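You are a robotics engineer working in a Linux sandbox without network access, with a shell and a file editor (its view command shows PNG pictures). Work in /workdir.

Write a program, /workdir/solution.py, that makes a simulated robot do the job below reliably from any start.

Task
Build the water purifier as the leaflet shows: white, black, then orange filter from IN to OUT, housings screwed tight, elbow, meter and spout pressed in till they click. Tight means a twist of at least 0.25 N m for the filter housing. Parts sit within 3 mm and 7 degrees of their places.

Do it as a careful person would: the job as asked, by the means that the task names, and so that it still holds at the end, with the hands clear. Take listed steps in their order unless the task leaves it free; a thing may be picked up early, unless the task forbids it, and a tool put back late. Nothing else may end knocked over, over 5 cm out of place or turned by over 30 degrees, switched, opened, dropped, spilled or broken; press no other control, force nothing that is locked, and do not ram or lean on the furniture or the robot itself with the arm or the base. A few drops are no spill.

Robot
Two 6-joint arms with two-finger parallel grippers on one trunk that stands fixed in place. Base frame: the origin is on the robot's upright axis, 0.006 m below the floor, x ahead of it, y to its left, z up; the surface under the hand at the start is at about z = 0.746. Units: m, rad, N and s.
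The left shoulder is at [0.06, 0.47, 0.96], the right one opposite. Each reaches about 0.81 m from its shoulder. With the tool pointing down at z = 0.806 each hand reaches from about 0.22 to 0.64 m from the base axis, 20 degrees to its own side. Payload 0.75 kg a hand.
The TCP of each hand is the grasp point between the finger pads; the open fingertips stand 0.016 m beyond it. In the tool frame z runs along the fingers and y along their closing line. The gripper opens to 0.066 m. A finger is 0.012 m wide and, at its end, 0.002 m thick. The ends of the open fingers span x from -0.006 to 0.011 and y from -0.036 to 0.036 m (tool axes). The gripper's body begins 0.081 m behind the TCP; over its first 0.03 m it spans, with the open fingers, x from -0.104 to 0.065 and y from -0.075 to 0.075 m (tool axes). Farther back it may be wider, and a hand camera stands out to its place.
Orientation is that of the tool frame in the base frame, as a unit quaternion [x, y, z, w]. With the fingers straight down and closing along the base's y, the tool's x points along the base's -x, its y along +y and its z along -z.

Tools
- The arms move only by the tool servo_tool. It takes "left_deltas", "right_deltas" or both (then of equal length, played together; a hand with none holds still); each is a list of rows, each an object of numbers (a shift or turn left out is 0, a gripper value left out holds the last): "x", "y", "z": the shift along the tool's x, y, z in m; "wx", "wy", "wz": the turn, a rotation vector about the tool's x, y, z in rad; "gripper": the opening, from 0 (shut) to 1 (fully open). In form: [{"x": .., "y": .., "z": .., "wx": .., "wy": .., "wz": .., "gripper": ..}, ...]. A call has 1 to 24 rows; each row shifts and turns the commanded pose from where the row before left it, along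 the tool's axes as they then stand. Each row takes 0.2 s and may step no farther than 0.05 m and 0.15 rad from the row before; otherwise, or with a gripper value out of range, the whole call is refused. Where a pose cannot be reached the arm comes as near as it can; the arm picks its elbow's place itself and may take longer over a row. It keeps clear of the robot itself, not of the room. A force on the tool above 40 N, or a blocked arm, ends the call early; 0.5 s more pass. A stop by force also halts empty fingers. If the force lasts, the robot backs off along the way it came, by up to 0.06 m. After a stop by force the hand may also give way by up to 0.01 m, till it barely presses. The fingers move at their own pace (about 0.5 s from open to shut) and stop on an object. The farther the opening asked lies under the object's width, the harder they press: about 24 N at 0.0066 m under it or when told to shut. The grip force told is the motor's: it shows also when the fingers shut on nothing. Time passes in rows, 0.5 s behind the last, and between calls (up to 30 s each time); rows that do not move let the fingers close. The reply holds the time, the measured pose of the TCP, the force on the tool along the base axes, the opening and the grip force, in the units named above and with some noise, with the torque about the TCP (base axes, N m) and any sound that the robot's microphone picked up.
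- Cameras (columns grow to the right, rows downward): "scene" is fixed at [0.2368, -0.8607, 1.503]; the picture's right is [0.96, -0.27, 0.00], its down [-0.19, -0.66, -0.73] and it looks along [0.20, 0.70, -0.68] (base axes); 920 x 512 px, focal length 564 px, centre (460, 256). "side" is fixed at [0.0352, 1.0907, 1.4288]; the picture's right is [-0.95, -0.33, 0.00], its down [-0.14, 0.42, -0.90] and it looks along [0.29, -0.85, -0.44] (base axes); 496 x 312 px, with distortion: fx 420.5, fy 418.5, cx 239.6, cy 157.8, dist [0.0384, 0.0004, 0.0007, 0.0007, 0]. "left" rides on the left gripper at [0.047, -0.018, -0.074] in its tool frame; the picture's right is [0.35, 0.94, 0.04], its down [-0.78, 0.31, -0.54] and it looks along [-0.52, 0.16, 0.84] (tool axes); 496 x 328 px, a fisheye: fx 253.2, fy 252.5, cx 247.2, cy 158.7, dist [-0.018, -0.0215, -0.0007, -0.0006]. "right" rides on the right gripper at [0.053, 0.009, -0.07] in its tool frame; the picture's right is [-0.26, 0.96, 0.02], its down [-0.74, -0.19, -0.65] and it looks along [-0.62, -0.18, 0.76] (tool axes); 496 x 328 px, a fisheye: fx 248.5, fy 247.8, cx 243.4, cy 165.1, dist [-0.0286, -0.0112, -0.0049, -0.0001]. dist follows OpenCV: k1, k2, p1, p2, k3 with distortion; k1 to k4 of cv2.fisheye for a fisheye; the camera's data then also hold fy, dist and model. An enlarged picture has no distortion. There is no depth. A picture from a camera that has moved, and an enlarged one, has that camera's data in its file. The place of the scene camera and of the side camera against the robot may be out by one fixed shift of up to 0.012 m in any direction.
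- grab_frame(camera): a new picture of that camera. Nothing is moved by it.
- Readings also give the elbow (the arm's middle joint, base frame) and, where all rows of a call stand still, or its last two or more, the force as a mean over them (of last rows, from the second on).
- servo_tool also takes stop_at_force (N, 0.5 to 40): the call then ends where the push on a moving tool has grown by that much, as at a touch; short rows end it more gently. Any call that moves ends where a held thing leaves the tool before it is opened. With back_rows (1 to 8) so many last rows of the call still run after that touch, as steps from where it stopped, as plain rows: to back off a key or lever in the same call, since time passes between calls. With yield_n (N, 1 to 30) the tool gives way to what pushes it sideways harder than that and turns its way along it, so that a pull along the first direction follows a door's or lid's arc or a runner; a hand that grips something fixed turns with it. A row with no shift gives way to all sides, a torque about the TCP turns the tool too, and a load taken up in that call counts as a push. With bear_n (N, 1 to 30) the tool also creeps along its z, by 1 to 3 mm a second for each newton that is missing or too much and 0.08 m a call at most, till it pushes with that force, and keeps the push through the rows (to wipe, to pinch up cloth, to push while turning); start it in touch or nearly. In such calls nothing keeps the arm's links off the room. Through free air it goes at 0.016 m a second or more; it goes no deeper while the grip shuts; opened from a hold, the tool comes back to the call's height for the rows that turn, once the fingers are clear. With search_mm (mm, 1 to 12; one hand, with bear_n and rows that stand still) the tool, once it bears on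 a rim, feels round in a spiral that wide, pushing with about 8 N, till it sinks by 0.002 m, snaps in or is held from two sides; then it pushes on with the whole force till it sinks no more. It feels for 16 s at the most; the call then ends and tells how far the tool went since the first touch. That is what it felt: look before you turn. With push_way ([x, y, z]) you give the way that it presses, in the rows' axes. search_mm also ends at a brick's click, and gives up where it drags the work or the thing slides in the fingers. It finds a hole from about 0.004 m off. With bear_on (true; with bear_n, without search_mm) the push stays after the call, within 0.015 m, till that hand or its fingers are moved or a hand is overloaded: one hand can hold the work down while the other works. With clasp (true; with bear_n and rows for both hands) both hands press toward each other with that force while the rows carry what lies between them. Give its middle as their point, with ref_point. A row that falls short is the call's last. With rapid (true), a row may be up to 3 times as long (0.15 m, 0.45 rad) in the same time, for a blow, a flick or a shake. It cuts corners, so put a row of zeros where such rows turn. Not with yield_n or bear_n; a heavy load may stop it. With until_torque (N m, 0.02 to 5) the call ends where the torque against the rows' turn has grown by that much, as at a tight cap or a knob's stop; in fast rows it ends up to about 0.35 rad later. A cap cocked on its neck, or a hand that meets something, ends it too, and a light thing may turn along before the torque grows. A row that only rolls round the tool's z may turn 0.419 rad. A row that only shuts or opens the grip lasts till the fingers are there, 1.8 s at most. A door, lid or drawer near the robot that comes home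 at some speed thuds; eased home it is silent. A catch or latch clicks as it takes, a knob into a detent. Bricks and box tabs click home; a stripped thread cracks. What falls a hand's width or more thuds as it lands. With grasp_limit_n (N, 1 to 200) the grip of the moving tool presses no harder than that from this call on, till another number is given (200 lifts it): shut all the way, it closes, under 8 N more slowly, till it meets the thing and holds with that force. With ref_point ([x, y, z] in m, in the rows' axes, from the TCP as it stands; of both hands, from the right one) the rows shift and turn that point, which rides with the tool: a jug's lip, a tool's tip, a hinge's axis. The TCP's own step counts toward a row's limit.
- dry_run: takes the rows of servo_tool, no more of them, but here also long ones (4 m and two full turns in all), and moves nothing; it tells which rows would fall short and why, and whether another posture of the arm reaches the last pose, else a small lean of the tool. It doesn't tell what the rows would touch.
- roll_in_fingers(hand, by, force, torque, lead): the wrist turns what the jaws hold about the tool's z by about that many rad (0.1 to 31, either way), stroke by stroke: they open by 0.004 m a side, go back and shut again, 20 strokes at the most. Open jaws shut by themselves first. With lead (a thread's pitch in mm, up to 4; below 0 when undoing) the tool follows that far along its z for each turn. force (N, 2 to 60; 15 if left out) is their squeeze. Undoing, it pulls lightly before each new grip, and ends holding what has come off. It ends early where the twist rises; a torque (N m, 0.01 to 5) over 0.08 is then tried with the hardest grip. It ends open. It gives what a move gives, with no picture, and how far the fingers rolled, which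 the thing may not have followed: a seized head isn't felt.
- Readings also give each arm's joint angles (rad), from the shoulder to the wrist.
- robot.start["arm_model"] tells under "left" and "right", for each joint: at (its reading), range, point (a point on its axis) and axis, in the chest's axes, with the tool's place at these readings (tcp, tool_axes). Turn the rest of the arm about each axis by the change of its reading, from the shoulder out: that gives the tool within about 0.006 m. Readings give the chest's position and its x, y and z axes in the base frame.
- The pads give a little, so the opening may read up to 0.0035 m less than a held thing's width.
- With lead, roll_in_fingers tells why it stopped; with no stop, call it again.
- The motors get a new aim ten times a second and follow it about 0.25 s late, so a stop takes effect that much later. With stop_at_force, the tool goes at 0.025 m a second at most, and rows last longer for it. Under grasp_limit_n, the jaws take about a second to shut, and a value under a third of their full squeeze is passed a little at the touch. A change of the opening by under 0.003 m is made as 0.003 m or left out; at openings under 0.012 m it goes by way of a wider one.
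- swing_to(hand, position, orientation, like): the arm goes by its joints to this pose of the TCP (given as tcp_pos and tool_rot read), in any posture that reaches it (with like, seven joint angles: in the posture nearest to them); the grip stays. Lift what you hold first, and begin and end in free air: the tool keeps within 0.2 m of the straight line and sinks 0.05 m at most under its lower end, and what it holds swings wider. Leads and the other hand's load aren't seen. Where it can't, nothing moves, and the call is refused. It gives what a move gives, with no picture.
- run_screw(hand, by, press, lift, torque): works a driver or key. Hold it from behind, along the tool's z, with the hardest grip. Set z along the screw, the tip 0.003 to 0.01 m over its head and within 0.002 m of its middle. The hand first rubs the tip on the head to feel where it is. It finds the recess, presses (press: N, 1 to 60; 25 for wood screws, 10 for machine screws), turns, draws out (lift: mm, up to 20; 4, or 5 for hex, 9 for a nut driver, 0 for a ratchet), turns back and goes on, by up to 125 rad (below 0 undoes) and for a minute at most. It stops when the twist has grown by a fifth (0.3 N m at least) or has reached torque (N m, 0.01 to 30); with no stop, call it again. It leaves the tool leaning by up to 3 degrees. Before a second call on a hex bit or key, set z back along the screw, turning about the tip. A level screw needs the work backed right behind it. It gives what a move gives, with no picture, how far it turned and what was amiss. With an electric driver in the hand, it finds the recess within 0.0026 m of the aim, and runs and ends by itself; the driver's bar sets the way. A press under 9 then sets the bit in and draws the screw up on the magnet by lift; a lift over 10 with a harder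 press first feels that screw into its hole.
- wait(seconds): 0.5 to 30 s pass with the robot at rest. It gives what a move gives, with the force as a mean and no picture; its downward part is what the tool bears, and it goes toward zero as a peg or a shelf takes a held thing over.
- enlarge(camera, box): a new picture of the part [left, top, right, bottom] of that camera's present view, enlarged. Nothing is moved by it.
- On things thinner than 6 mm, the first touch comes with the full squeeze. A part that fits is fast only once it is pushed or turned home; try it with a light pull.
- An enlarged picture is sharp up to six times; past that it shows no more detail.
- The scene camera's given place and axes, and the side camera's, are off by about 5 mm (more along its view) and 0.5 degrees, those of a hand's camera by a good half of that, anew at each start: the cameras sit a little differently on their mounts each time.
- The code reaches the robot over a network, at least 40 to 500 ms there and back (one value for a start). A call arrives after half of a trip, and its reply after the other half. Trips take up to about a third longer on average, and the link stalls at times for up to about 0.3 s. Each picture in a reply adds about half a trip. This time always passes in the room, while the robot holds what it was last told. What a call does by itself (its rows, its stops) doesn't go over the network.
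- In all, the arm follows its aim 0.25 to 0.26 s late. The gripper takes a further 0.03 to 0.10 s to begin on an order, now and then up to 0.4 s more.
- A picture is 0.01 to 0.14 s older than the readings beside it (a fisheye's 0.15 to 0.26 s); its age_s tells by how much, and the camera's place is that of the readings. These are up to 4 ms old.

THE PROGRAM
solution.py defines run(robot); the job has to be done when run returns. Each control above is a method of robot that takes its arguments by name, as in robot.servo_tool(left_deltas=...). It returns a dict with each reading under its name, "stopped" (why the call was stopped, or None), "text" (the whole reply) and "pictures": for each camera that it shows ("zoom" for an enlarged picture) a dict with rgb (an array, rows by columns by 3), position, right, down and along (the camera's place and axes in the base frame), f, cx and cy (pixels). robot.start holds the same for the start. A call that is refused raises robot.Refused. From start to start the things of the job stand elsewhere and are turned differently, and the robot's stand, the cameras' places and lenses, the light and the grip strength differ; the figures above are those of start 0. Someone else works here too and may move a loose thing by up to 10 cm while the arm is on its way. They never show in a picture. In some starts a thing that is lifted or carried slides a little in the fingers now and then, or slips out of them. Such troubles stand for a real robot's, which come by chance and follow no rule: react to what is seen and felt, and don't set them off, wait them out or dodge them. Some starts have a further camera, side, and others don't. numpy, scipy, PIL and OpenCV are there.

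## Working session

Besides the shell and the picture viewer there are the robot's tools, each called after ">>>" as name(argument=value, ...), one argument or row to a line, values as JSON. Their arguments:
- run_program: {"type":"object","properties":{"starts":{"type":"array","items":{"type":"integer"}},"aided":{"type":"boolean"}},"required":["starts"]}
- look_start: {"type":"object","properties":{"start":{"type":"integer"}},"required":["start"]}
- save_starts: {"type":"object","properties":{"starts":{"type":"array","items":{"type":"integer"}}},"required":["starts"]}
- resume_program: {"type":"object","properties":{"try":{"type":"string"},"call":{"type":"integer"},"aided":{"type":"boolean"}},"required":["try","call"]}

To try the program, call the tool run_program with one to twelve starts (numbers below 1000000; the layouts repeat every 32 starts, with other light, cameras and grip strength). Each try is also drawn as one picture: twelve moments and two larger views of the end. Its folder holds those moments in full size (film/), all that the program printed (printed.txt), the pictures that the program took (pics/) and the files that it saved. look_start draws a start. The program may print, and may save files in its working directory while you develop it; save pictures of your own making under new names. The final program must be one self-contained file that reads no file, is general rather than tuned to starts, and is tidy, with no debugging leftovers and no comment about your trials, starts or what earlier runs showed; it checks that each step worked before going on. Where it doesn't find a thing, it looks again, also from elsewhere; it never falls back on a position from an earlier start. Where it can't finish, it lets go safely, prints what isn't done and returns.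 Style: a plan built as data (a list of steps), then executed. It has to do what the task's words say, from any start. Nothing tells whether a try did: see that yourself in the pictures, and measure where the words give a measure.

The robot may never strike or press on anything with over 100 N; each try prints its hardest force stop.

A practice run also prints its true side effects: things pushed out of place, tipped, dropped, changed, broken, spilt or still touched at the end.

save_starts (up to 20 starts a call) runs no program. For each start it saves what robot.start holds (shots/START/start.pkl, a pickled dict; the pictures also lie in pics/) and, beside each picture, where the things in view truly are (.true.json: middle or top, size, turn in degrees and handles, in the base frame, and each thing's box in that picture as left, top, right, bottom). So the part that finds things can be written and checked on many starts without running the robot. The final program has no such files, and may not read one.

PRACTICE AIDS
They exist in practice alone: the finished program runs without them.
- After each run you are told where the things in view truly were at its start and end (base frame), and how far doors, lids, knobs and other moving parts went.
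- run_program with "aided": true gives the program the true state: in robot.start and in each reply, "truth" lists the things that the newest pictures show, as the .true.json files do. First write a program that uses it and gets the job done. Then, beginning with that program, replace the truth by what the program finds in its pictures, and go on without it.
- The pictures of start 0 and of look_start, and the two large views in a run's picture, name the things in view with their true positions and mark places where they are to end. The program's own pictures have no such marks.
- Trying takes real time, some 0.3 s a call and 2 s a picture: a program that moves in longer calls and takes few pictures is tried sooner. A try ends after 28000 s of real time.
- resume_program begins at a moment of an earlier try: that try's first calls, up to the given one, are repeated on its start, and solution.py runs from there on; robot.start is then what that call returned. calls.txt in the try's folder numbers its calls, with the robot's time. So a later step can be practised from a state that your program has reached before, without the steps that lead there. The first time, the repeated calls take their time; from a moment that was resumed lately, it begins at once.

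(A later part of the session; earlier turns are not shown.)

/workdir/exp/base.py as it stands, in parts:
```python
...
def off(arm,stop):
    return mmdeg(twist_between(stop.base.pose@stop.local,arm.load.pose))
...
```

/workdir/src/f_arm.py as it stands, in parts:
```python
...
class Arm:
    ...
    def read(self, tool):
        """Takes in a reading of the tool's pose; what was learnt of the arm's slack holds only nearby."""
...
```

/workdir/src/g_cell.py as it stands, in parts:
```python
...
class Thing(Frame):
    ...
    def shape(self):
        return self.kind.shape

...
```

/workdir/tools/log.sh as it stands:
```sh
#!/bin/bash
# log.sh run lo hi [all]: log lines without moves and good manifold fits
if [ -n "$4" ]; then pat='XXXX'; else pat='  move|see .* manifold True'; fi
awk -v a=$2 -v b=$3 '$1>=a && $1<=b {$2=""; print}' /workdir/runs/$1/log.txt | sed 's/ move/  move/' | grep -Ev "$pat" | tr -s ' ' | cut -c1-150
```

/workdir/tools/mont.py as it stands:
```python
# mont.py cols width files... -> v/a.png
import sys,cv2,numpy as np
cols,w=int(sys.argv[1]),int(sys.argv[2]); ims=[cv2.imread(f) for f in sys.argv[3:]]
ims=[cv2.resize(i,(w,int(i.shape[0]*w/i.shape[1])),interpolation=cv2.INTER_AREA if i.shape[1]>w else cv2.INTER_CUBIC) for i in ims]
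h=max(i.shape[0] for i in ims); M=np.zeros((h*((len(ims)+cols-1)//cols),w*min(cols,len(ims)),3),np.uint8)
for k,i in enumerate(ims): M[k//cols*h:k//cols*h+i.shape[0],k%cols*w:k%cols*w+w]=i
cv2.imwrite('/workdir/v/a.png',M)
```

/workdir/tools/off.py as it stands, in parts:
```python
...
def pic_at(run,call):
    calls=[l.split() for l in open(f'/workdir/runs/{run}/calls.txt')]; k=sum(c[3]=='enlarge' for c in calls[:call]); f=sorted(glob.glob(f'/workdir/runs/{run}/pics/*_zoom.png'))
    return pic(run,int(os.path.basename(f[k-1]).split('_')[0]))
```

```bash
cd /workdir; cat src/c_models.py; cat src/h_plan.py
```

```text
def manifold_shape():
    """Its frame: at the foot of the middle boss, x away from the ports, y toward IN, z up."""
    shape, edge = Shape(3.0), 6.3
    shape.colour = "white"
    corners = [(-96.2, -143.7), (36.2, -143.7), (36.2, 143.7), (-96.2, 143.7)]
    levels = (-edge, edge - 30)
    for level in levels:
        shape.loop([(*corner, level) for corner in corners], edge)
    for corner in corners:
        shape.line((*corner, levels[0]), (*corner, levels[1]), edge)
    shape.hull([np.add((*corner, level), edge * unit(way)) for corner in corners for level in levels
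                for way in itertools.product((-1, 0, 1), repeat=3) if any(way)])
    shape.paint([(x, y, 0) for x in (-32, 32) for y in (-130, -45, 45, 130)])
    for (x, y, top), colour in zip(PORTS.values(), ("green", "any", "blue")):
        shape.colour = "white"
        shape.drum(13, 0, top - 4, (x, y, 0), rims=(True, False), painted=False)
        shape.colour = colour
        shape.drum(12, top - 4, top, (x, y, 0), painted=False)
        shape.circle((x, y, top), 8.2)
        shape.paint(ring_of((x, y, top), 10, Z, 6))
    shape.colour = "grey"
    for y in BOSSES.values():
        shape.drum(24.5, 0, 14, (0, y, 0), painted=False)
        shape.face(22.5, 16, 2, (0, y, 0), painted=0)
        shape.drum(7, 16, 32, (0, y, 0), rims=(False, True), painted=False)
    for end in (1, -1):
        shape.hull(list(itertools.product((-44, -16), (140 * end, 170 * end), (-30, -24))))
    return shape


def ring_shape():
    shape = Shape(3.0)
    shape.colour = "red"
    shape.circle((0, 0, 2.5), 27.3, Z, 2.6)
    centres = ring_of((0, 0, 2.5), 27.3, Z, 16)
    for a, b in zip(centres, np.roll(centres, 1, axis=0)):
        shape.rod(a, b, 2.2)
    shape.paint(centres + 2 * Z)
    return shape


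def filter_shape(colour):
    shape = Shape(2.5)
    shape.colour = colour
    shape.drum(19, 6, 89, rims=(False, False))
    shape.colour = "grey"
    for low, end in ((0, 0), (89, 95)):
        shape.drum(19.5, low, low + 6, painted=False)
        shape.circle((0, 0, end), 8.5)
        shape.paint(ring_of((0, 0, end), 14, Z, 6))
    return shape


def plug_shape():
    shape = Shape(2.0)
    shape.colour = "yellow"
    shape.drum(7.1, 0, 8.5, rims=(True, False), painted=False)
    shape.drum(12, 8.5, 16)
    shape.rod((0, 0, 16), (0, 0, 17), 11)
    shape.paint(np.vstack([ring_of((0, 0, 17), 7, Z, 6), ring_of((0, 0, 0), 4, Z, 3)]))
    return shape


def insert_shape(side_colour, end_colour):
    shape = Shape(1.5)
    shape.colour = side_colour
    shape.drum(6.1, 1, 17)
    shape.colour = end_colour
    shape.face(5.2, 18, 1)
    shape.face(5.2, 0, 1, axis=-Z)
    return shape


def meter_shape():
    shape = Shape(2.0)
    shape.colour = "orange"
    shape.drum(6, 0, 17, rims=(True, False))
    shape.drum(9.3, 17, 27.2, rims=(True, False), painted=False)
    shape.colour = "black"
    shape.drum(19, 27.2, 40.3)
    shape.colour = "white"
    shape.face(16.5, 41.7, 1.4)
    return shape


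def bend(radius, height, angle, count):
    angles = np.linspace(0, angle, count)
    return np.c_[radius * (1 - np.cos(angles)), 0 * angles, height + radius * np.sin(angles)]


def elbow_shape():
    shape = Shape(2.0)
    shape.colour = "green"
    shape.drum(6.1, 0, 16.8, rims=(True, False))
    shape.drum(9.5, 16.8, 23.8)
    shape.drum(8.5, 23.8, 32.2, rims=(False, False))
    shape.pipe(bend(8.5, 32.2, np.pi / 2, 9), 8.5)
    shape.drum(8.5, 8.5, 20.3, (0, 0, 40.7), X, rims=(False, True))
    shape.colour = "white"
    shape.drum(7, 20.3, 24.4, (0, 0, 40.7), X, rims=(False, True))
    return shape


def spout_shape():
    shape = Shape(2.5)
    shape.drum(6, 0, 17, rims=(True, False))
    shape.drum(9.5, 17, 24)
    shape.drum(5.9, 24, 84.1, rims=(False, False))
    shape.pipe(bend(24.9, 84.1, np.pi, 25), 5.9)
    shape.drum(5.9, 69.1, 84.1, (49.8, 0, 0), rims=(True, False))
    return shape


def housing_shape():
    shape = Shape(3.5)
    shape.drum(28.5, 16, 100, rims=(False, False))
    shape.colour = "blue"
    shape.drum(29.4, 0, 16)
    shape.circle((0, 0, 0), 26.4)
    shape.drum(29.3, 100, 120)
    shape.face(26.3, 123, 3)
    return shape


def holder_shape():
    shape = Shape(3.0)
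    shape.colour = "wood"
    shape.block((-22, 22), (-85, 85), (0, 5))
    for y in HOLDER_SOCKETS:
        shape.drum(13, 5, 23, (0, y, 0), painted=False)
        shape.circle((0, y, 23), 6.5)
        shape.paint(ring_of((0, y, 23), 9.5, Z, 4))
    return shape


def rack_shape():
    shape = Shape(5.0)
    shape.colour = "wood"
    shape.block((-30, 30), (-125, 125), (0, 4.5))
    for x in (-14, 14):
        shape.block((x - 3.8, x + 3.8), (-125, 125), (4.5, RACK_HEIGHT))
        shape.paint([(x, y, RACK_HEIGHT) for y in (-90, -45, 0, 45, 90)])
    return shape


def leaflet_shape():
    """The board leans back from its foot, which lies along y."""
    shape, up = Shape(12.0), np.array([np.sin(30 * DEG), 0, np.cos(30 * DEG)])
    shape.colour = "white"
    corners = [y * Y + rise * up + 3 * Z for y, rise in ((-210, 0), (210, 0), (210, 297), (-210, 297))]
    shape.loop(corners)
    shape.hull(corners + [(150, y, 0) for y in (-170, 170)])
    shape.paint([y * Y + rise * up + 4 * Z for y, rise in itertools.product((-202, 202), (20, 100, 180, 280))])
    return shape


def fingers_shape(opening):
    """Both fingers in the tool's frame, at an opening in mm."""
    shape = Shape(1.5)
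    shape.colour = "black"
    for side in (1, -1):
        corners = (FINGER + (0, opening / 2, 0)) * (1, side, 1)
        for a, b in ((0, 1), (1, 4), (2, 5)):
            shape.line(corners[a], corners[b])
        shape.hull(corners)
        shape.paint((np.array([(3, 1.2, 5), (0, 2.2, -5), (6, 2.2, -5)]) + (0, opening / 2, 0)) * (1, side, 1))
    return shape


BOSSES = {"white": 90, "black": 0, "orange": -90}
PORTS = {"IN": (-78, 125, 38), "METER": (-78, 45, 20), "OUT": (-78, -125, 38)}
HOLDER_SOCKETS = (-60, 0, 60)
SOCKET_FLOOR = 7
RACK_HEIGHT = 13.8
MANIFOLD_HEIGHT = 30
# Corners of a finger, with y counted outward from half the opening.
FINGER = np.array([(8.45, 0, 16.3), (-1.55, 0, 16.3), (8.45, 1.4, 16.3), (-1.55, 1.4, 16.3), (-18.3, 4.7, -29.7),
                   (14.5, 15.3, -14.7), (19.6, 7, -40), (19, 26, -40), (-21, 6, -40), (-21, 14, -40)])

# A place for the fingers: the point between the pads (mm), the width there, how far that point lies from the
# fingertips, how much it is disliked, the way that the fingers close (None: any way across the part's axis), and the
# height on the part that fingers from above must not pass.
Grip = namedtuple("Grip", "point width bite cost closing floor", defaults=(0, None, None))
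# A kind of thing: what points down as it stands or lies, the likeliest first; the ways in which it may be put down;
# whether it is round; and the poses, in its own frame, in which it looks much the same.
Kind = namedtuple("Kind", "shape downs relays grips round twins", defaults=((-Z,), (), (), False, ()))

FILTER_GRIPS = (Grip((0, 0, 83), 38.5, 10), Grip((0, 0, 65), 38, 10, 0.4))
HOUSING_GRIPS = (Grip((0, 0, 110), 58.6, 10), Grip((0, 0, 85), 57, 10, 0.2), Grip((0, 0, 110), 58.6, 5, 0.8),
                 Grip((0, 0, 35), 57, 5, 1.2), Grip((0, 0, 9), 58.6, 6, 1.5))
INSERT_GRIPS = (Grip((0, 0, 13.5), 12, 4, floor=8),)
ELBOW_GRIPS = (Grip((8, 0, 36.5), 33, 3.5, 0, X), Grip((0, 0, 32), 17, 6, 0, Y))
SPOUT_GRIPS = (Grip((0, 0, 33), 11.8, 6, floor=25.5), Grip((0, 0, 50), 11.8, 6, 0.6), Grip((0, 0, 76), 11.8, 8, 1.2))
ELBOW_DOWNS = (Y - 0.05 * Z, -Y - 0.05 * Z)
ELBOW_TWINS = [pose(0.0407 * Z, turn(np.pi * unit(axis))) @ pose(-0.0407 * Z) for axis in (X, Z, X - Z)]
KINDS = {
    "manifold": Kind(manifold_shape()),
    "leaflet": Kind(leaflet_shape()),
    "holder": Kind(holder_shape()),
    "rack": Kind(rack_shape()),
    "ring": Kind(ring_shape(), (-Z,), (-Z,), (Grip((0, 27.3, 2.5), 5, 2.5, floor=0),), True),
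    **{f"{colour} filter": Kind(filter_shape(colour), (-Z, X), (-Z,), FILTER_GRIPS, True) for colour in BOSSES},
    "plug": Kind(plug_shape(), (-Z, Z, X - 0.55 * Z, X), (-Z,), (Grip((0, 0, 13), 24, 3, floor=9.5),), True),
    "housing": Kind(housing_shape(), (X, -Z, Z), (-Z, X), HOUSING_GRIPS, True, (pose(0.123 * Z, turn(np.pi * X)),)),
    "strainer": Kind(insert_shape("any", "grey"), (-Z, X), (-Z,), INSERT_GRIPS, True),
    "restrictor": Kind(insert_shape("purple", "purple"), (-Z, X), (-Z,), INSERT_GRIPS, True),
    "meter": Kind(meter_shape(), (-Z, Z, X - 0.48 * Z), (-Z,), (Grip((0, 0, 34), 38, 7),), True),
    "elbow": Kind(elbow_shape(), ELBOW_DOWNS, ELBOW_DOWNS, ELBOW_GRIPS, False, ELBOW_TWINS),
    "spout": Kind(spout_shape(), (Y, -Y), (Y, -Y), SPOUT_GRIPS),
}


def resting(shape, down):
    """The pose of a shape that rests on the plane z = 0 with its middle over the origin."""
    rotation = turn_onto(unit(down), -Z)
    middle = rotation @ shape.bounds[0] * (abs(down[2]) < 1)
    lowest = min([(corners @ rotation[2]).min() for corners, _ in shape.hulls] or [(shape.skin @ rotation[2]).min()])
    return pose((-middle[0], -middle[1], -lowest), rotation)

# ---------------------------------------------------------------------------------------------------- planning

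def strain(q):
    """How hard postures are on an arm: nothing well within its joints' ranges, endless beyond them."""
    room = np.minimum(q - LOWEST, HIGHEST - q)
    return np.where(room.min(-1) < 0, np.inf, (ramp(-room / (0.3, 0.33, 0.55, 0.5, 0.35, 0.3), -1, 0) ** 2).sum(-1))


def gaps_to(shape, place, middles, radii):
    """How far the balls stay from the shape, if that is less than 4 cm."""
    local = apply(inverse(place), middles)
    near = np.linalg.norm(local - shape.bounds[0], axis=-1) - radii < shape.bounds[1] + 0.04
    gaps = np.full(near.shape, 0.04)
    gaps[near] = np.minimum(shape.distance(local[near]) - np.broadcast_to(radii, near.shape)[near], 0.04)
    return gaps


def clearances(cell, middles, radii, ignored=()):
    """How far the balls stay from the robot's stand, the wall, the table and the things on it."""
    gaps = np.minimum(middles[..., 2] - cell.table.pose[2, 3], WORK_AREA[1, 0] - middles[..., 0]) - radii
    gaps = np.minimum(gaps, gaps_to(stand_shape(), pose(), middles, radii))
    for thing in cell.known:
        if thing not in ignored:
            gaps = np.minimum(gaps, gaps_to(thing.shape, thing.pose, middles, radii))
    return gaps


def retreats(side, q):
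    """Postures that lead away from this one: up, back along the tool, and up about the shoulder."""
    start, postures = tool_at(side, q), [q]
    for rise, back in ((0.04, 0), (0.09, 0), (0.15, 0), (0.22, 0), (0.015, 0.04), (0.07, 0.07), (0.14, 0.12)):
        tool = shifted(start, rise * Z - back * start[:3, 2])
        wrist = apply(tool, -HAND_LENGTH * Z) - SHOULDERS[side]
        tool = shifted(tool, -unit(wrist) * max(norm(wrist) - 0.6, 0))
        postures.append(np.clip(posture(side, tool), np.minimum(LOWEST, q), np.maximum(HIGHEST, q)))
    return postures + [angles - (0, 0.25, 0, 0, 0, 0) for angles in postures[::2]]


def paced(side, corners, pace):
    """Postures a row apart along the corners, which start and end gently."""
    dense = np.vstack([np.linspace(a, b, 20, endpoint=False) for a, b in zip(corners, corners[1:])] + [corners[-1]])
    tools = tool_at(side, dense)
    steps = np.maximum(step_size(tools[:-1], tools[1:]), np.abs(np.diff(dense, axis=0)).max(1) / 0.2)
    lengths = np.r_[0, np.cumsum(steps)]
    rows = np.arange(int(lengths[-1] / pace) + 3)
    speeds = np.minimum(np.minimum((rows + 1) / 2, (rows[::-1] + 0.5) / 2.5), 1)
    marks = np.cumsum(speeds) / speeds.sum() * lengths[-1]
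    return np.stack([np.interp(marks, lengths, angles) for angles in dense.T], -1)


def straight(arm, hand):
    """The postures, if any, that take the hand to that frame while the foot of its load, or else itself, goes straight."""
    guide = arm.load.local if arm.load else pose()
    start, end = arm.hand.pose @ guide, hand @ guide
    twist, shares = twist_between(start, end), np.linspace(0, 1, int(step_size(start, end) / 0.3) + 2)
    path = arm.posture(np.array([nudged(start, twist * share) for share in shares]) @ inverse(guide))
    return path[1:] if np.abs(np.diff(path, axis=0)).max() < 0.6 else None


def route(cell, arm, goal, pace):
    """The postures of a way to the goal that keeps the arm and its load clear of everything; a tight way is slow."""
    load = apply(arm.load.local, arm.load.shape.skin) if arm.load else None
    nodes = np.array(retreats(arm.side, arm.q) + retreats(arm.side, goal)[::-1])
    ends, radii = arm.balls(nodes[[0, -1]], arm.opening, load)
    end_gaps = clearances(cell, ends, radii, [arm.load]).min(1)

    def shortfall(a, b):
        middles = arm.balls(paced(arm.side, [a, b], 0.4), arm.opening, load)[0]
        gaps = clearances(cell, middles, radii, [arm.load]).min(1)
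        moves = np.linalg.norm(middles[:, None] - ends, axis=-1).max(-1)
        wanted = np.minimum((end_gaps - 2 * MM + 0.12 * moves).min(1), 0.035)
        return np.where(gaps < np.minimum(wanted, 0.4 * wanted + MM), np.inf, np.maximum(wanted - gaps, 0)).max()

    tools, shortfalls = tool_at(arm.side, nodes), {}
    costs = 1 + np.maximum(step_size(tools[:, None], tools), np.abs(nodes[:, None] - nodes).max(-1) / 0.2)
    while True:
        trail, chain = dijkstra(costs, indices=0, return_predecessors=True)[1], [len(nodes) - 1]
        while trail[chain[0]] >= 0:
            chain.insert(0, trail[chain[0]])
        if chain[0]:
            raise Trouble("no free way for the arm")
        unchecked = [edge for edge in itertools.pairwise(chain) if edge not in shortfalls]
        if not unchecked:
            tightness = max(shortfalls[edge] for edge in itertools.pairwise(chain)) / 0.01
            return paced(arm.side, nodes[chain], pace / (1 + tightness))
        for edge in unchecked:
            shortfalls[edge] = shortfall(*nodes[list(edge)])
            costs[edge] += 1.5 * shortfalls[edge] / MM


def parking(cell, arm):
    """A posture beside the table in which the arm hides little of it from the fixed cameras."""
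    spots = np.stack(np.meshgrid(np.linspace(0.25, 0.8, 12), np.linspace(-0.65, 0.55, 25), TABLE_HEIGHT), -1)

    def hidden_share(q, name):
        eye = cell.cameras[name].pose[:3, 3]
        return arm_shape(arm.side, q).hides(spots.reshape(-1, 3), eye, 0.02).mean()

    headings = spin(2, np.arange(60, 111, 10) * DEG * (1 if arm.side == "left" else -1))
    postures = posture(arm.side, frames(SHOULDERS[arm.side] + headings @ (0.25, 0, 0.14), headings @ turn(np.pi * Y)))
    costs = [0.01 * abs(q[0]) + sum(hidden_share(q, name) * (1 if name == "scene" else 0.4) for name in cell.fixed_cameras)
             for q in postures]
    return postures[np.argmin(costs)]


def viewpoints(cell, arm, point, count, height=0.19):
    """Postures, each as unlike the others as may be, from which the hand's camera faces the point."""
    random, outward = np.random.default_rng(1), yaw_of(point - SHOULDERS[arm.side])
    rotations = (spin(2, outward + random.uniform(-0.9, 0.9, 900)) @ spin(1, np.pi - random.uniform(-0.2, 0.9, 900))
                 @ spin(2, random.uniform(-np.pi, np.pi, 900)))
    lens = arm.camera.local
    ray = unit(lens[:3, 2] - 0.15 * lens[:3, 1])
    q = posture(arm.side, frames(point - rotations @ lens[:3, 3] - rotations @ ray * random.uniform(0.27, 0.42, (900, 1)),
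                                 rotations))
    middles, radii = arm.balls(q, FULL_OPENING)
    fine = (strain(q) < 0.3) & ((middles[..., 2] - radii).min(1) > cell.table.pose[2, 3] + height)
    q = q[fine][clearances(cell, middles[fine], radii).min(1) > 0.039]
    chosen = list(q[np.argsort(np.abs(q - arm.q).sum(1))[:1]])
    while 0 < len(chosen) < min(count, len(q)):
        unlike = np.linalg.norm((q[:, None] - chosen) * (1, 2, 1.5, 1.2, 1.2, 0.5), axis=2).min(1)
        chosen.append(q[unlike.argmax()])
    return sorted(chosen, key=lambda angles: angles[5])
```

```bash
cd /workdir; sed -n 75,199p src/e_world.py; cat tools/off.py tools/ed.py exp/full.py; grep -n "def \|^class" src/b_shape.py
```

```text
class Estimate:
    """A Kalman filter over a tree of frames. Each has six errors: a twist in the axes of its parent."""

    def __init__(self):
        self.frames = []
        self.covariance = np.zeros((0, 0))

    def add(self, frame, doubt):
        self.frames.append(frame)
        self.covariance = np.pad(self.covariance, (0, 6))
        self.covariance[-6:, -6:] = doubt
        return slice(len(self.covariance) - 6, len(self.covariance))

    def relation(self, frame, base):
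        """The frame's pose in the base, and how its twist there follows from the errors."""
        (place, rates), (origin, base_rates) = frame.locate(), base.locate()
        rates = both(origin[:3, :3].T) @ (rates - lever(place[:3, 3] - origin[:3, 3]) @ base_rates)
        return inverse(origin) @ place, rates

    def doubt(self, frame, base):
        place, rates = self.relation(frame, base)
        return place, rates @ self.covariance @ rates.T

    def update(self, measure, noise, gate=np.inf):
        """Takes in a measurement; measure() gives how far the estimate is off it, and the rates of that."""
        miss, rates = measure()
        if miss @ np.linalg.solve(rates @ self.covariance @ rates.T + noise, miss) > gate:
            return False
        moved = np.zeros(len(self.covariance))
        for again in (True, False):
            gain = np.linalg.solve(rates @ self.covariance @ rates.T + noise, rates @ self.covariance).T
            step = gain @ (miss + rates @ moved) - moved
            for frame in self.frames:
                if step[frame.index].any():
                    frame.correct(step[frame.index])
            moved += step
            if again:
                miss, rates = measure()
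        self.covariance -= gain @ (rates @ self.covariance)
        self.covariance = (self.covariance + self.covariance.T) / 2
        return True

    def take_fit(self, frame, camera, fit, gate):
        """Takes in what a fit tells of the frame's pose in the camera."""
        strengths, ways = np.linalg.eigh(fit.information)
        known = strengths > 1
        rows = (ways[:, known] * np.sqrt(strengths[known])).T
        pull = ways[:, known].T @ fit.pull / np.sqrt(strengths[known])
        depth = np.r_[fit.pose[:3, 3] * (0.002 + 0.2 * MM / fit.extent), np.zeros(3)]
        floor = spreads(0.12, 0.12) + np.outer(depth, depth)

        def measure():
            place, rates = self.relation(frame, camera)
            return rows @ twist_between(place, fit.pose) + pull, rows @ rates

        return self.update(measure, 9 * np.eye(len(rows)) + rows @ floor @ rows.T, gate)


class Frame:
    """A frame that rides on its parent, or stands in the base frame."""

    def __init__(self, estimate, parent, local, doubt):
        self.estimate, self.parent, self.local = estimate, parent, local
        self.index = estimate.add(self, doubt)

    @property
    def pose(self):
        return self.parent.pose @ self.local if self.parent else self.local

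    def locate(self):
        """The pose, and how its twist follows from the errors."""
        origin, rates = self.parent.locate() if self.parent else (pose(), np.zeros((6, len(self.estimate.covariance))))
        place = origin @ self.local
        rates = lever(place[:3, 3] - origin[:3, 3]) @ rates
        rates[:, self.index] += both(origin[:3, :3])
        return place, rates

    def correct(self, error):
        self.local = nudged(self.local, error)

    def loosen(self, doubt):
        self.estimate.covariance[self.index, self.index] += doubt

    def fade(self, kept):
        self.estimate.covariance[self.index] *= kept
        self.estimate.covariance[:, self.index] *= kept

    def set(self, parent, local, doubt):
        """Forgets what was known and takes this place on the parent."""
        self.parent, self.local = parent, local
        self.fade(0)
        self.loosen(doubt)

    def hand_over(self, parent, offset=np.eye(4)):
        """Rides on that parent from here on, moved only by the offset, which is given in its own axes."""
        place, rates = self.estimate.relation(self, parent)
        self.local, rates = place @ offset, lever(place[:3, :3] @ offset[:3, 3]) @ rates
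        self.parent, covariance = parent, self.estimate.covariance
        covariance[self.index] = rates @ covariance
        covariance[:, self.index] = covariance @ rates.T


class Joints:
    """An arm's chain of joints, whose true angles differ from their readings by unknown offsets."""

    def __init__(self, estimate, side):
        self.estimate, self.side = estimate, side
        self.read, self.offsets = np.zeros(6), np.zeros(6)
        self.index = estimate.add(self, np.diag(np.square(np.array([1.2, 1.2, 1.5, 3, 3, 3]) * DEG)))

    @property
    def angles(self):
        return self.read + self.offsets

    @property
    def pose(self):
        return tool_at(self.side, self.angles)

    def locate(self):
        rates = np.zeros((6, len(self.estimate.covariance)))
        rates[:, self.index] = joint_rates(self.side, self.angles)
        return self.pose, rates

    def correct(self, error):
        self.offsets = self.offsets + error
import os; os.environ['OMP_NUM_THREADS']='1'; os.environ['OPENBLAS_NUM_THREADS']='1'
os.makedirs('/tmp/off',exist_ok=True); os.chdir('/tmp/off')
exec(open('/workdir/tools/lib.py').read()); exec(compile(open('/workdir/tools/dev.py').read(),'dev.py','exec'))
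def pic(run,n,name='zoom'):
    p=glob.glob(f'/workdir/runs/{run}/pics/{n:03d}_{name}.png')[0]; d=json.load(open(p[:-4]+'.json')); d={k:np.array(v) if isinstance(v,list) else v for k,v in d.items()}; d['rgb']=cv2.imread(p)[...,::-1].copy(); return d
def state(run,tag): return undump(f'/workdir/runs/{run}/state/{tag}.pkl')
class Fake:
    Refused=Exception
    def __init__(s,run,n=0): s.run=run; s.files=sorted(glob.glob(f'/workdir/runs/{run}/pics/*_zoom.png')); s.i=n
    def enlarge(s,camera,box): s.i+=1; return {'pictures':{'zoom':pic(s.run,int(os.path.basename(s.files[s.i-1])[:3]))}}
TN={'sealing ring':'ring','filter plug':'plug','inlet strainer':'strainer','flow restrictor':'restrictor','filter housing':'housing','inlet elbow':'elbow','pressure meter':'meter'}
def truth(n):
    out={}
    for f in glob.glob(f'/workdir/shots/{n}/pics/*.true.json'):
        d=json.load(open(f)); d=d if isinstance(d,list) else d['things']
        for t in d: out[(t['name'],tuple(t['centre']))]=(TN.get(t['name'],t['name']),np.array(t['centre']))
    return list(out.values())
def pic_at(run,call):
    calls=[l.split() for l in open(f'/workdir/runs/{run}/calls.txt')]; k=sum(c[3]=='enlarge' for c in calls[:call]); f=sorted(glob.glob(f'/workdir/runs/{run}/pics/*_zoom.png'))
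    return pic(run,int(os.path.basename(f[k-1]).split('_')[0]))
def sub(f,a,b,n=1):
    f='/workdir/'+f; s=open(f).read(); assert s.count(a)>=1,(f,a); assert n==0 or s.count(a)==1,('many',f,a); open(f,'w').write(s.replace(a,b))
def between(f,a,b,new):
    f='/workdir/'+f; s=open(f).read(); i=s.index(a); j=s.index(b,i+1) if b else len(s); open(f,'w').write(s[:i]+new+s[j:])
ATTEMPTS=7
def run(robot):
    run_steps(robot,PLAN)
22:class Shape:
25:    def __init__(self, spacing=2.0):
33:    def _add_edges(self, points, tangents, radius, pitch):
37:    def _count(self, length, least=1):
40:    def path(self, points, radius=0.0):
47:    def line(self, a, b, radius=0.0):
50:    def loop(self, corners, radius=0.0):
54:    def circle(self, centre, radius, axis=Z, thickness=0.0):
60:    def rod(self, a, b, radius):
63:    def hull(self, corners):
67:    def paint(self, points):
72:    def drum(self, radius, low, high, at=(0, 0, 0), axis=Z, rims=(True, True), painted=True):
84:    def face(self, radius, height, depth, at=(0, 0, 0), axis=Z, painted=0.6):
92:    def block(self, x, y, z):
98:    def pipe(self, points, radius):
104:    def bounds(self):
113:    def skin(self):
120:    def spot_normals(self):
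125:    def chief_colour(self):
128:    def hides(self, points, eye, margin=-0.35 * MM):
155:    def outline(self, eye):
164:    def distance(self, points):
```

```bash
cd /workdir; ls runs | tail -12; tools/log.sh 022_start1 612 632 all; echo; tools/log.sh 022_start1 1025 1045 all
```

```text
021_start5
021_start6
022_start0
022_start1
022_start10
022_start11
022_start2
022_start4
022_start5
022_start7
022_start8
022_start9
612 move right 7 err [ 0.4 -0.1 0.5 -0.1 0. -0. ] F [-14.8 -9.9 1. ] T [0.05, -0.31, -0.15] op 65.8
613 CLOSED housing op 56.0 of 57.0 [-0.3 -0.4 -0.4 0. 0.1 0. ]
614 move right 7 err [ 1.1 -0.2 -0.5 0. 0.1 -0.5] F [-8.8 -9.8 4.5] T [0.53, -0.11, 0.1] op 56.0 push 4
614 TURN 0>45 got 45.5 right tilt 40 T [0.53, -0.11, 0.1]
616 move right 7 err [ 0.8 0.7 -0.2 -0.2 0. 0.2] F [-14. -10.2 0.8] T [0.0, -0.29, -0.15] op 65.8
617 CLOSED housing op 55.6 of 57.0 [-0.6 -0.6 0.7 -0.1 0.2 -0.2]
618 STOPPED stopped in row 5 (right hand): the torque grew by the amount asked; the commanded pose is now the measured one
618 move right 7 err [ 0.6 -1. 0.5 -0.4 0.1 30. ] F [-9.8 -4.5 -3.1] T [0.0, -0.62, -0.59] op 56.0 push 4
618 TURN 0>45 got 15.0 right tilt 40 T [0.0, -0.62, -0.59]
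619 move right 1 err [ 0.7 1.2 -1.1 -0.8 -1.8 3.2] F [18.7 13.4 1.2] T [0.06, 0.49, 0.96] op 56.3 push 4
619 TURN 15>21 got 17.8 right tilt 40 T [0.06, 0.49, 0.96]
621 move right 5 err [ -4.9 -5.1 -44.9 -3.1 2.3 1.7] F [ 5.1 5.1 -33.7] T [0.88, 0.57, 0.89] op 66.1 push 0
622 see right manifold True e0.90 c1.00 s0.23 [ 0.4 0.6 -1.4 -0.3 0.2 0. ]
622 see right housing True e0.88 c0.69 s1.00 [ 0.4 0.4 -0.8 0. 0. 0.1]
623 see side manifold True e0.86 c0.34 s0.50 [ 0.1 0. -0.2 -0. 0. 0. ]
623 see side housing True e0.87 c0.89 s0.29 [ 0.4 0.6 -0.2 -0.2 0. -0.1]
623 SEEN housing True [-0.2 -0.1 5. 0. 0. -0. ]
623 STEP 16 screw a housing tight over the white filter
623 LEG housing 2.3 0.1s left tilt 20>70 w59 from [454.7 500.5 777.9] to [ 0. 90. 11.] yaw -90 True
625 STOPPED stopped in row 3 (right hand): the force on the tool passed its limit at 46 N (the readings are from after the stop); the commanded pose i
625 TROUBLE something held the right arm up
625 LEG housing 2.3 0.1s left tilt 10>80 w59 from [516.8 384.6 777.9] to [ 0. 90. 11.] yaw -90 True
628 move right 25 err [ 2.5 0.4 -1. -0.5 0.7 -0. ] F [ 4.1 -5.9 3.2] T [-0.17, -0.21, 0.02] op 66.1
629 move left 15 err [-1.4 1.9 -5.3 0.3 0.9 -0.1] F [-1.7 0.7 2.2] T [0.02, 0.3, 0.05] op 65.5
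630 see left housing True e0.91 c0.82 s1.00 [ 1.1 -0.4 0.9 -0.2 -0. 0. ]
631 move left 2 err [ 2.3 -1.3 -0.7 -0.3 0.1 -0.3] F [ 1.7 -1. 4.7] T [0.04, 0.28, 0.03] op 65.5
632 see left housing True e0.92 c0.77 s1.00 [-0.1 0.2 1. -0.1 -0. 0. ]

1025 move left 22 err [ 3.4 3.3 1.1 -0. -0. -0.1] F [2.8 5.3 1.4] T [0.2, -0.24, 0.0] op 25.5
1026 move right 23 err [-0.1 -0.9 -2.6 -0.1 -0.2 -0.1] F [-7.6 -6.6 0.9] T [-0.18, 0.07, 0.11] op 26.2
1027 see right spout True e0.74 c0.70 s0.91 [-0.5 -0.1 -0.2 0.8 0.2 -0.9]
1028 move right 1 err [ 0.4 -1.3 -0.1 0.1 0.1 -0.3] F [-7.3 -7.5 1. ] T [-0.2, 0.1, 0.07] op 26.2
1029 move right 6 err [ 0.5 -0.1 1.9 0.2 0.1 -0.3] F [-7.8 -8.9 1.2] T [-0.1, 0.25, 0.05] op 26.2
1030 see right spout True e0.82 c0.70 s0.91 [ 0.5 -1.3 0.5 0.9 0.2 -0.1]
1031 move right 2 err [ 0.2 0.2 0.8 -0. -0.2 0. ] F [-7.3 -8.8 1.5] T [-0.13, 0.28, 0.05] op 26.2
1032 move right 1 err [-0.3 0.6 -0.1 -0. -0.3 0. ] F [-8.2 -8.5 3.4] T [-0.11, 0.26, 0.03] op 26.2
1033 move right 1 err [-0.1 0.6 -0.3 0. 0.1 -0.1] F [-8.7 -9.3 0. ] T [0.15, -0.12, -0.1] op 26.2
1034 CLOSED spout op 10.9 of 11.8 [ 0.2 -0.3 0.5 -0. -0. 0.1]
1035 TROUBLE something held the right arm up
1035 LEG spout 2.0 0.0s right held tilt 32>30 w12 from [463.9 -5.8 840.1] to [ -78. -125. 24.] yaw 180 True
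1036 move right 3 err [ -1.8 -3.3 -30.4 -1.6 1.6 -0.2] F [ 20.7 22.6 -23.6] T [0.21, -0.25, -0.18] op 10.9
1036 at [ -85.5 35.5 11.3 1.3 -0.8 -120.2]
1037 see right spout False e0.44 c0.70 s0.80 [-1.7 1.2 -1.4 0.7 -1.2 -0.2]
1038 see right spout True e0.61 c0.70 s0.85 [ -1.2 -14.9 5.2 6.1 0. -0.8]
1038 INHAND spout [ 6.9 0.5 9.1 -0.8 -5.9 -0.1]
1039 STOPPED stopped in row 2 (right hand): the force on the tool passed its limit at 40 N (the readings are from after the stop); the commanded pose 
1039 TROUBLE something held the right arm up
1039 LEG spout 2.7 0.0s right held tilt 30>24 w12 from [464.7 -1.6 834. ] to [ -78. -125. 24.] yaw 180 True
1042 move right 58 err [-1.2 1. -4.4 -0.7 0.4 0.8] F [ 6.8 6.8 -4. ] T [0.17, -0.14, 0.05] op 10.1
1043 move right 1 err [-1. 1. -0.4 0.2 0.2 -0.2] F [10.1 9.4 -2.3] T [-0.13, 0.21, -0.12] op 10.1
1043 at [ -79.2 -123.7 49.5 0.2 -0.2 179.8]
1044 see right manifold True e0.89 c0.62 s0.30 [ 0.4 -0.1 -0.2 0. 0. -0.1]
1045 see right manifold True e0.89 c0.60 s0.33 [-0. 0.2 -0.1 0. -0. -0.1]
1045 see right spout True e0.56 c0.70 s0.83 [ 1. -2.6 2.3 0.6 0.8 0.2]
```

```bash
cd /workdir; python - <<'E'
exec(open('tools/off.py').read())
ims=[pic_at('022_start1',c)['rgb'] for c in (622,623)]
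h=496
ims=[cv2.resize(i,(int(i.shape[1]*h/i.shape[0]),h)) for i in ims]
cv2.imwrite('/workdir/v/a.png',np.hstack(ims)[...,::-1])
E
for r in runs/022_start*; do grep -B1 -A4 "STOPPED.*torque" $r/log.txt | grep -E "move" | awk -v r=$r '{$2="";print substr(r,10), $0}' | tr -s ' ' | cut -c1-140; done | grep -E "push 0|move [a-z]* 1 " | head -70
```

```text
start0 566 move right 1 err [-0.3 -1.3 -1.2 -0.9 -0.9 3.2] F [5.6 1.1 7. ] T [-0.12, 0.54, 0.45] op 58.6 push 4
start0 703 move right 1 err [ 0.5 -0.5 -0.4 -0.7 -0.8 2. ] F [16.6 14.3 1.7] T [0.48, 0.49, 0.79] op 57.6 push 4
start0 814 move right 1 err [ 3. -2.5 -0.2 -1.5 0.8 3.7] F [-6.8 -8.6 5.1] T [0.36, -0.23, 0.96] op 57.6 push 4
start1 619 move right 1 err [ 0.7 1.2 -1.1 -0.8 -1.8 3.2] F [18.7 13.4 1.2] T [0.06, 0.49, 0.96] op 56.3 push 4
start1 734 move left 1 err [ 2.9 -0.3 -1.2 -2.2 0.7 3.4] F [ 21. -20.8 0.1] T [0.44, -0.13, 1.03] op 58.1 push 4
start1 862 move right 1 err [ 2. 0.8 -0.3 -1.3 -1.4 2.6] F [ 0.2 -4.5 5.1] T [0.6, -0.02, 0.99] op 58.1 push 4
start10 498 move right 1 err [ 0.4 -0.1 -0.8 -0.5 -0.8 2.9] F [7.9 1.8 5. ] T [0.03, 0.53, 0.47] op 58.3 push 4
start10 651 move right 1 err [ 0.2 -0.1 -0.1 -0.2 -0.2 1.1] F [5.9 2.9 9.3] T [0.28, 0.5, 0.44] op 57.2 push 4
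start10 762 move right 1 err [ 2.7 -1.1 0.5 -1.7 0.2 4.2] F [-2.8 -8. 3.7] T [0.85, -0.45, 1.01] op 57.6 push 4
start11 449 move right 1 err [ 2. -1.4 -0.3 -1.5 0.6 5. ] F [-12.3 -12.1 8.7] T [0.54, -0.45, 0.97] op 57.5 push 4
start11 548 move right 1 err [-0.1 0.5 0.2 -0.5 -0.6 2.1] F [16.3 11. 2.9] T [-0.04, 0.3, 0.42] op 57.8 push 4
start11 659 move right 1 err [-0.6 0.1 -0.3 0.3 -0.1 5.9] F [15.4 5.6 3.6] T [-0.74, 0.76, 0.67] op 57.2 push 4
start4 485 move right 1 err [-0.5 0.3 -1.2 0.7 -1.5 3.9] F [12.4 5.2 5.7] T [-0.45, 0.74, 0.9] op 57.4 push 4
start4 594 move right 1 err [ 1.1 0.6 -0.3 -1.7 -0.9 3.4] F [-5.3 -7.7 5.9] T [0.66, 0.24, 0.83] op 57.6 push 4
start4 700 move right 1 err [ 0.9 -1.2 0.2 -0.1 -0.3 5.9] F [16.8 7.4 1.5] T [-0.42, 0.47, 0.34] op 58.0 push 4
start5 462 move right 1 err [ 2.1 -0.4 0.5 -0.9 -1. 3.4] F [-1.4 -6.5 4.8] T [1.19, 0.21, 0.88] op 57.5 push 4
start5 585 move left 1 err [ 0.6 -0.3 -0.9 -1.3 1.6 3. ] F [ 12.8 -17.4 0.6] T [0.78, -0.4, 1.25] op 57.8 push 4
start5 690 move right 1 err [-0.1 -0.7 -0. 0. -0. 3.1] F [ 2.1 -1.6 7.9] T [-0.54, 0.51, 0.42] op 57.5 push 4
start7 478 move right 1 err [ 0.5 0.2 -0.5 -0.3 -0.7 2. ] F [12.2 6.7 4.1] T [-0.09, 0.56, 0.42] op 58.0 push 4
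start7 581 move left 1 err [ 0.9 -0.5 -0.7 -0.8 0.6 3.5] F [-1.5 -4.4 6.9] T [0.39, 0.16, 0.65] op 58.3 push 4
start7 689 move right 1 err [ 2.4 -1.6 -0.4 -1.8 0.4 3. ] F [ -6.8 -10.4 5.8] T [0.47, 0.05, 0.85] op 57.7 push 4
start8 493 move right 1 err [ 2.3 -0.1 -0.5 -2. -0.3 4.4] F [-4.8 -8.6 5.9] T [0.39, -0.08, 0.75] op 57.6 push 4
start8 607 move left 1 err [ 1.9 -0.6 -0.5 -0.6 0.9 4.2] F [ 1.8 -7.1 5.2] T [0.67, 0.03, 0.96] op 56.0 push 4
start8 732 move right 1 err [-1.2 0.3 -0.5 -0.5 -0.1 5.8] F [8.8 4.3 6.8] T [0.33, 0.87, 0.22] op 57.6 push 4
start9 558 move left 1 err [ 0.4 -0.8 -0.4 -1.5 0.7 2.4] F [ 17.2 -15.2 -0.5] T [0.65, -0.36, 0.99] op 57.8 push 4
start9 681 move left 1 err [-1. -0.2 -0.4 -1.8 0.1 4.3] F [ 8.3 -8.2 3.5] T [0.69, 0.32, 1.04] op 58.1 push 4
start9 881 move left 1 err [-0.5 -0.7 0.3 -0.6 0.2 1.2] F [-1.3 -1.5 4.4] T [0.25, -0.56, 0.79] op 57.4 push 4
```

View /workdir/v/a.png

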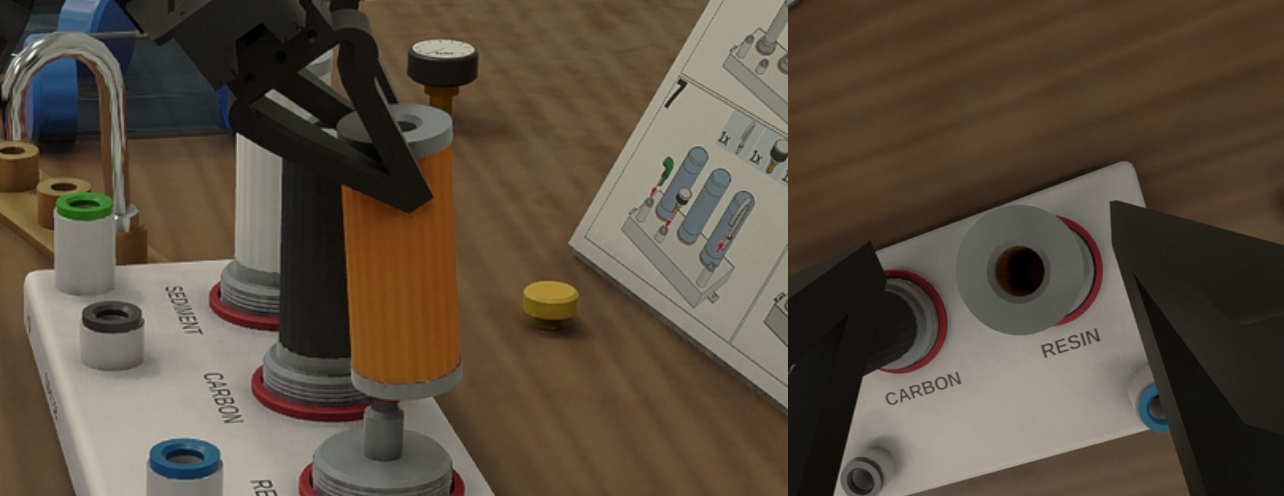

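```bash
cd /workdir; ls runs/022_start1/pics | wc -l; ls runs/022_start1/pics | tail -4; ls runs/022_start1/fit | grep -E "^062[23]"; python tools/mont.py 4 360 runs/022_start1/fit/062[23]*; for r in runs/022_start*; do grep -A5 "STOPPED.*torque" $r/log.txt | grep -E "move.*push 0" | awk -v r=$r '{$2="";print substr(r,10), $0}' | tr -s ' ' | cut -c1-110; done | head -30
```

```text
602
990_zoom.json
990_zoom.png
996_zoom.json
996_zoom.png
0622_198.jpg
0622_199.jpg
0623_200.jpg
0623_201.jpg
start0 705 move right 5 err [-2.6 0.2 -8. -0.6 0.3 1.2] F [ 0.4 1.4 -6.7] T [0.16, -0.25, 0.06] op 66.0 push 0
start0 816 move right 5 err [-0.3 0.6 -2.3 -1.3 -0. 3.9] F [ 1. 0.8 -5.3] T [0.06, -0.25, 0.16] op 66.0 push 0
start1 621 move right 5 err [ -4.9 -5.1 -44.9 -3.1 2.3 1.7] F [ 5.1 5.1 -33.7] T [0.88, 0.57, 0.89] op 66.1 pu
start1 736 move left 5 err [-0.2 0.6 -7.1 0.4 0.8 1. ] F [ 0.8 -0.7 -6. ] T [-0.16, -0.2, -0.15] op 66.1 push 
start1 864 move right 5 err [-1.3 1.4 -3.2 -0.3 0.1 0.5] F [ 1. 1.2 -6.9] T [0.13, -0.24, 0.07] op 66.1 push 0
start10 764 move right 5 err [-3.7 3. -4.2 -1.1 0.5 1.8] F [ 2.3 0.8 -4.9] T [0.1, -0.29, 0.15] op 65.9 push 0
start11 451 move right 5 err [-1.6 1.7 -6.2 -0.2 0.5 1.5] F [-0.2 0.6 -6.5] T [0.15, -0.27, 0.11] op 65.9 push
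start11 661 move right 5 err [-1.7 3. -0.2 0.9 0.2 2.1] F [ 0.3 0.4 -6.8] T [0.08, -0.3, 0.02] op 65.9 push 0
start4 487 move right 5 err [-2.4 -0. -8.8 0.1 0.1 2.4] F [ 2.1 1.6 -4.6] T [0.2, -0.14, -0.13] op 66.0 push 0
start4 596 move right 5 err [-1.2 0.9 -6.1 -1. 0.2 1.1] F [ 2.5 2.3 -5.8] T [0.14, -0.22, 0.03] op 66.0 push 0
start5 464 move right 5 err [-2.9 1.9 -3.6 -0.9 -0.3 2.6] F [ 1.6 1.5 -6.2] T [0.15, -0.17, 0.11] op 65.9 push
start5 587 move left 5 err [ 0.1 0.5 -5.1 0.9 0.3 0.9] F [ 0. -0.5 -5.6] T [-0.21, -0.25, -0.05] op 65.9 push 
start7 583 move left 5 err [ 4.4 -1.9 -7. 0.4 0.7 1.1] F [ 1.9 -1.5 -5.2] T [-0.12, -0.19, -0.16] op 66.0 push
start7 691 move right 5 err [-1.2 -0.1 -4.7 -0.2 0.4 0.2] F [ 1.6 0.1 -5.9] T [0.29, -0.1, 0.09] op 66.0 push 
start8 495 move right 5 err [-0.9 1.4 -6.8 -0.8 0.6 2.3] F [ 1.7 1.6 -5.2] T [0.2, -0.08, 0.08] op 65.9 push 0
start8 609 move left 5 err [ 5.5 -1.6 -4.9 0.3 0.4 1.7] F [ 0.4 -1. -5.4] T [-0.1, -0.18, -0.09] op 65.9 push 
start9 560 move left 5 err [-0.7 0.8 -5.8 -0. 1. 0.9] F [ 6.7 -3.3 -4.5] T [0.0, 0.11, -0.01] op 66.1 push 0
start9 683 move left 5 err [ 0.8 1. -5.1 -0.2 0.2 1.4] F [ 2.4 -2.2 -5.5] T [-0.08, -0.31, -0.14] op 66.1 push
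start9 883 move left 5 err [-1.9 3.1 -5.9 0.6 0. 0.2] F [ 1. -0.7 -5.5] T [-0.2, -0.13, 0.02] op 66.1 push 0
```

View /workdir/v/a.png

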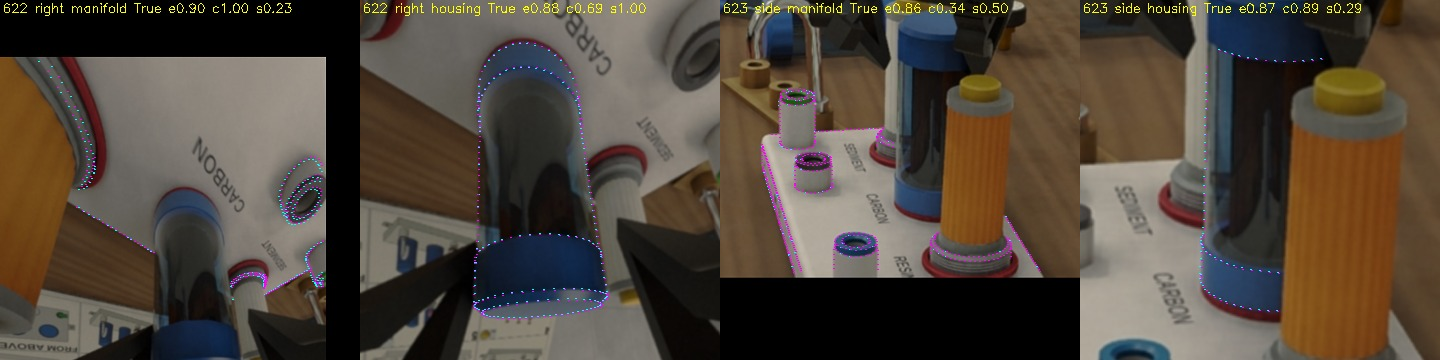

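```bash
cd /workdir; for s in 0 1 4 5 7 9 10 11; do echo "== $s"; grep -E "(LEG|SEEN|INHAND) spout|snap" runs/022_start$s/log.txt | tail -7 | grep -v "held" | awk '{$2="";print}' | tr -s ' ' | cut -c1-125; done
```

```text
== 0
1669 SEEN spout True [ -78. -125. 21. 0. -0.1 -168.6]
1669 LEG spout 2.3 0.6s right tilt 0>0 w12 from [ 446.9 -267.5 853. ] to [ -78. -125. 21.] yaw 180 True
1686 SEEN spout True [ -78. -125. 21. 0.1 -0.1 -168.7]
1686 LEG spout 2.3 0.7s right tilt 0>0 w12 from [ 446.9 -267.4 853. ] to [ -78. -125. 21.] yaw 180 True
1703 SEEN spout True [ -77.9 -125.2 20.9 -0.1 0.1 -168.5]
== 1
1047 INHAND spout [ 1.5 -0.2 2.8 -1.3 -0.3 0.2]
1060 SEEN spout True [ -77.7 -124.7 22.6 -4.2 -1.1 -175.8]
1095 SOUND snap
1101 LEG spout 2.3 0.5s right tilt 4>0 w12 from [ 465. -151.5 853.7] to [ -78. -125. 21.] yaw 180 True
1119 SOUND snap
1125 SEEN spout True [ -78. -124.8 20.8 0.1 -0.1 -177.3]
== 4
871 SOUND snap
877 LEG spout 2.7 0.2s right tilt 31>30 w12 from [301.5 89.5 797.6] to [ -78. -125. 21.] yaw 180 True
892 INHAND spout [-0.4 0.1 2.6 0.3 -0.8 0.2]
898 INHAND spout [ 0.1 -0. 2.6 0.1 0.4 0.1]
908 SOUND snap
914 SEEN spout True [ -78.5 -126.3 19.8 0.3 0.5 179.2]
== 5
1090 SEEN spout True [ -77.9 -125. 21. -0.1 -0.1 -174.2]
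1090 LEG spout 2.4 1.0s right tilt 0>0 w12 from [ 387.4 -221.8 849.9] to [ -78. -125. 21.] yaw 180 True
1107 SEEN spout True [ -77.9 -124.6 21.1 -0.2 -0.7 -175.2]
1107 LEG spout 2.5 1.1s right tilt 1>0 w12 from [ 387.3 -221.6 849.9] to [ -78. -125. 21.] yaw 180 True
1124 SEEN spout True [ -77.9 -124.9 20.8 -0. -0.3 178.4]
== 7
850 SOUND snap
856 LEG spout 3.7 0.1s right tilt 51>50 w12 from [310.7 175.2 804.4] to [ -78. -125. 21.] yaw 180 True
871 INHAND spout [-0.3 0.8 -0.3 -0.5 -0.4 0.2]
876 INHAND spout [ 0.2 0.1 0.1 -0.8 0.2 -0.9]
890 SOUND snap
896 SEEN spout True [ -77.8 -125.1 20.8 -0.3 0.1 179.1]
== 9
1076 INHAND spout [-0.6 1.9 -1.3 -0.4 -0.3 -3. ]
1095 SEEN spout True [ -78.3 -125.6 22.8 -3.5 1.7 173.2]
1095 LEG spout 2.7 0.4s left tilt 34>30 w12 from [463.5 3.4 842.1] to [ -78. -125. 21.] yaw 180 True
1111 SOUND snap
1117 SEEN spout True [ -77.6 -124.8 20.8 -0.6 -0.2 179.6]
== 10
924 SOUND snap
930 LEG spout 3.7 0.1s right tilt 51>50 w12 from [380.7 140.8 802.7] to [ -78. -125. 21.] yaw 180 True
945 INHAND spout [ 0.4 1. 0.1 -0.9 0.2 1.1]
951 INHAND spout [-0.6 -1.2 -1. -0. -0.3 -2.1]
963 SOUND snap
969 SEEN spout True [ -78.1 -125. 21. 0.5 -0.2 -177.3]
== 11
820 SOUND snap
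826 LEG spout 2.5 0.3s right tilt 12>10 w12 from [326.5 47.9 808.9] to [ -78. -125. 21.] yaw 180 True
841 INHAND spout [ 0.2 0.5 -0.3 0.3 0.7 -0.1]
847 INHAND spout [-0.3 -0.3 -0.3 0.7 -1.9 -2.3]
857 SOUND snap
863 SEEN spout True [ -77.8 -125.3 10.6 0.1 0.1 179.2]
```

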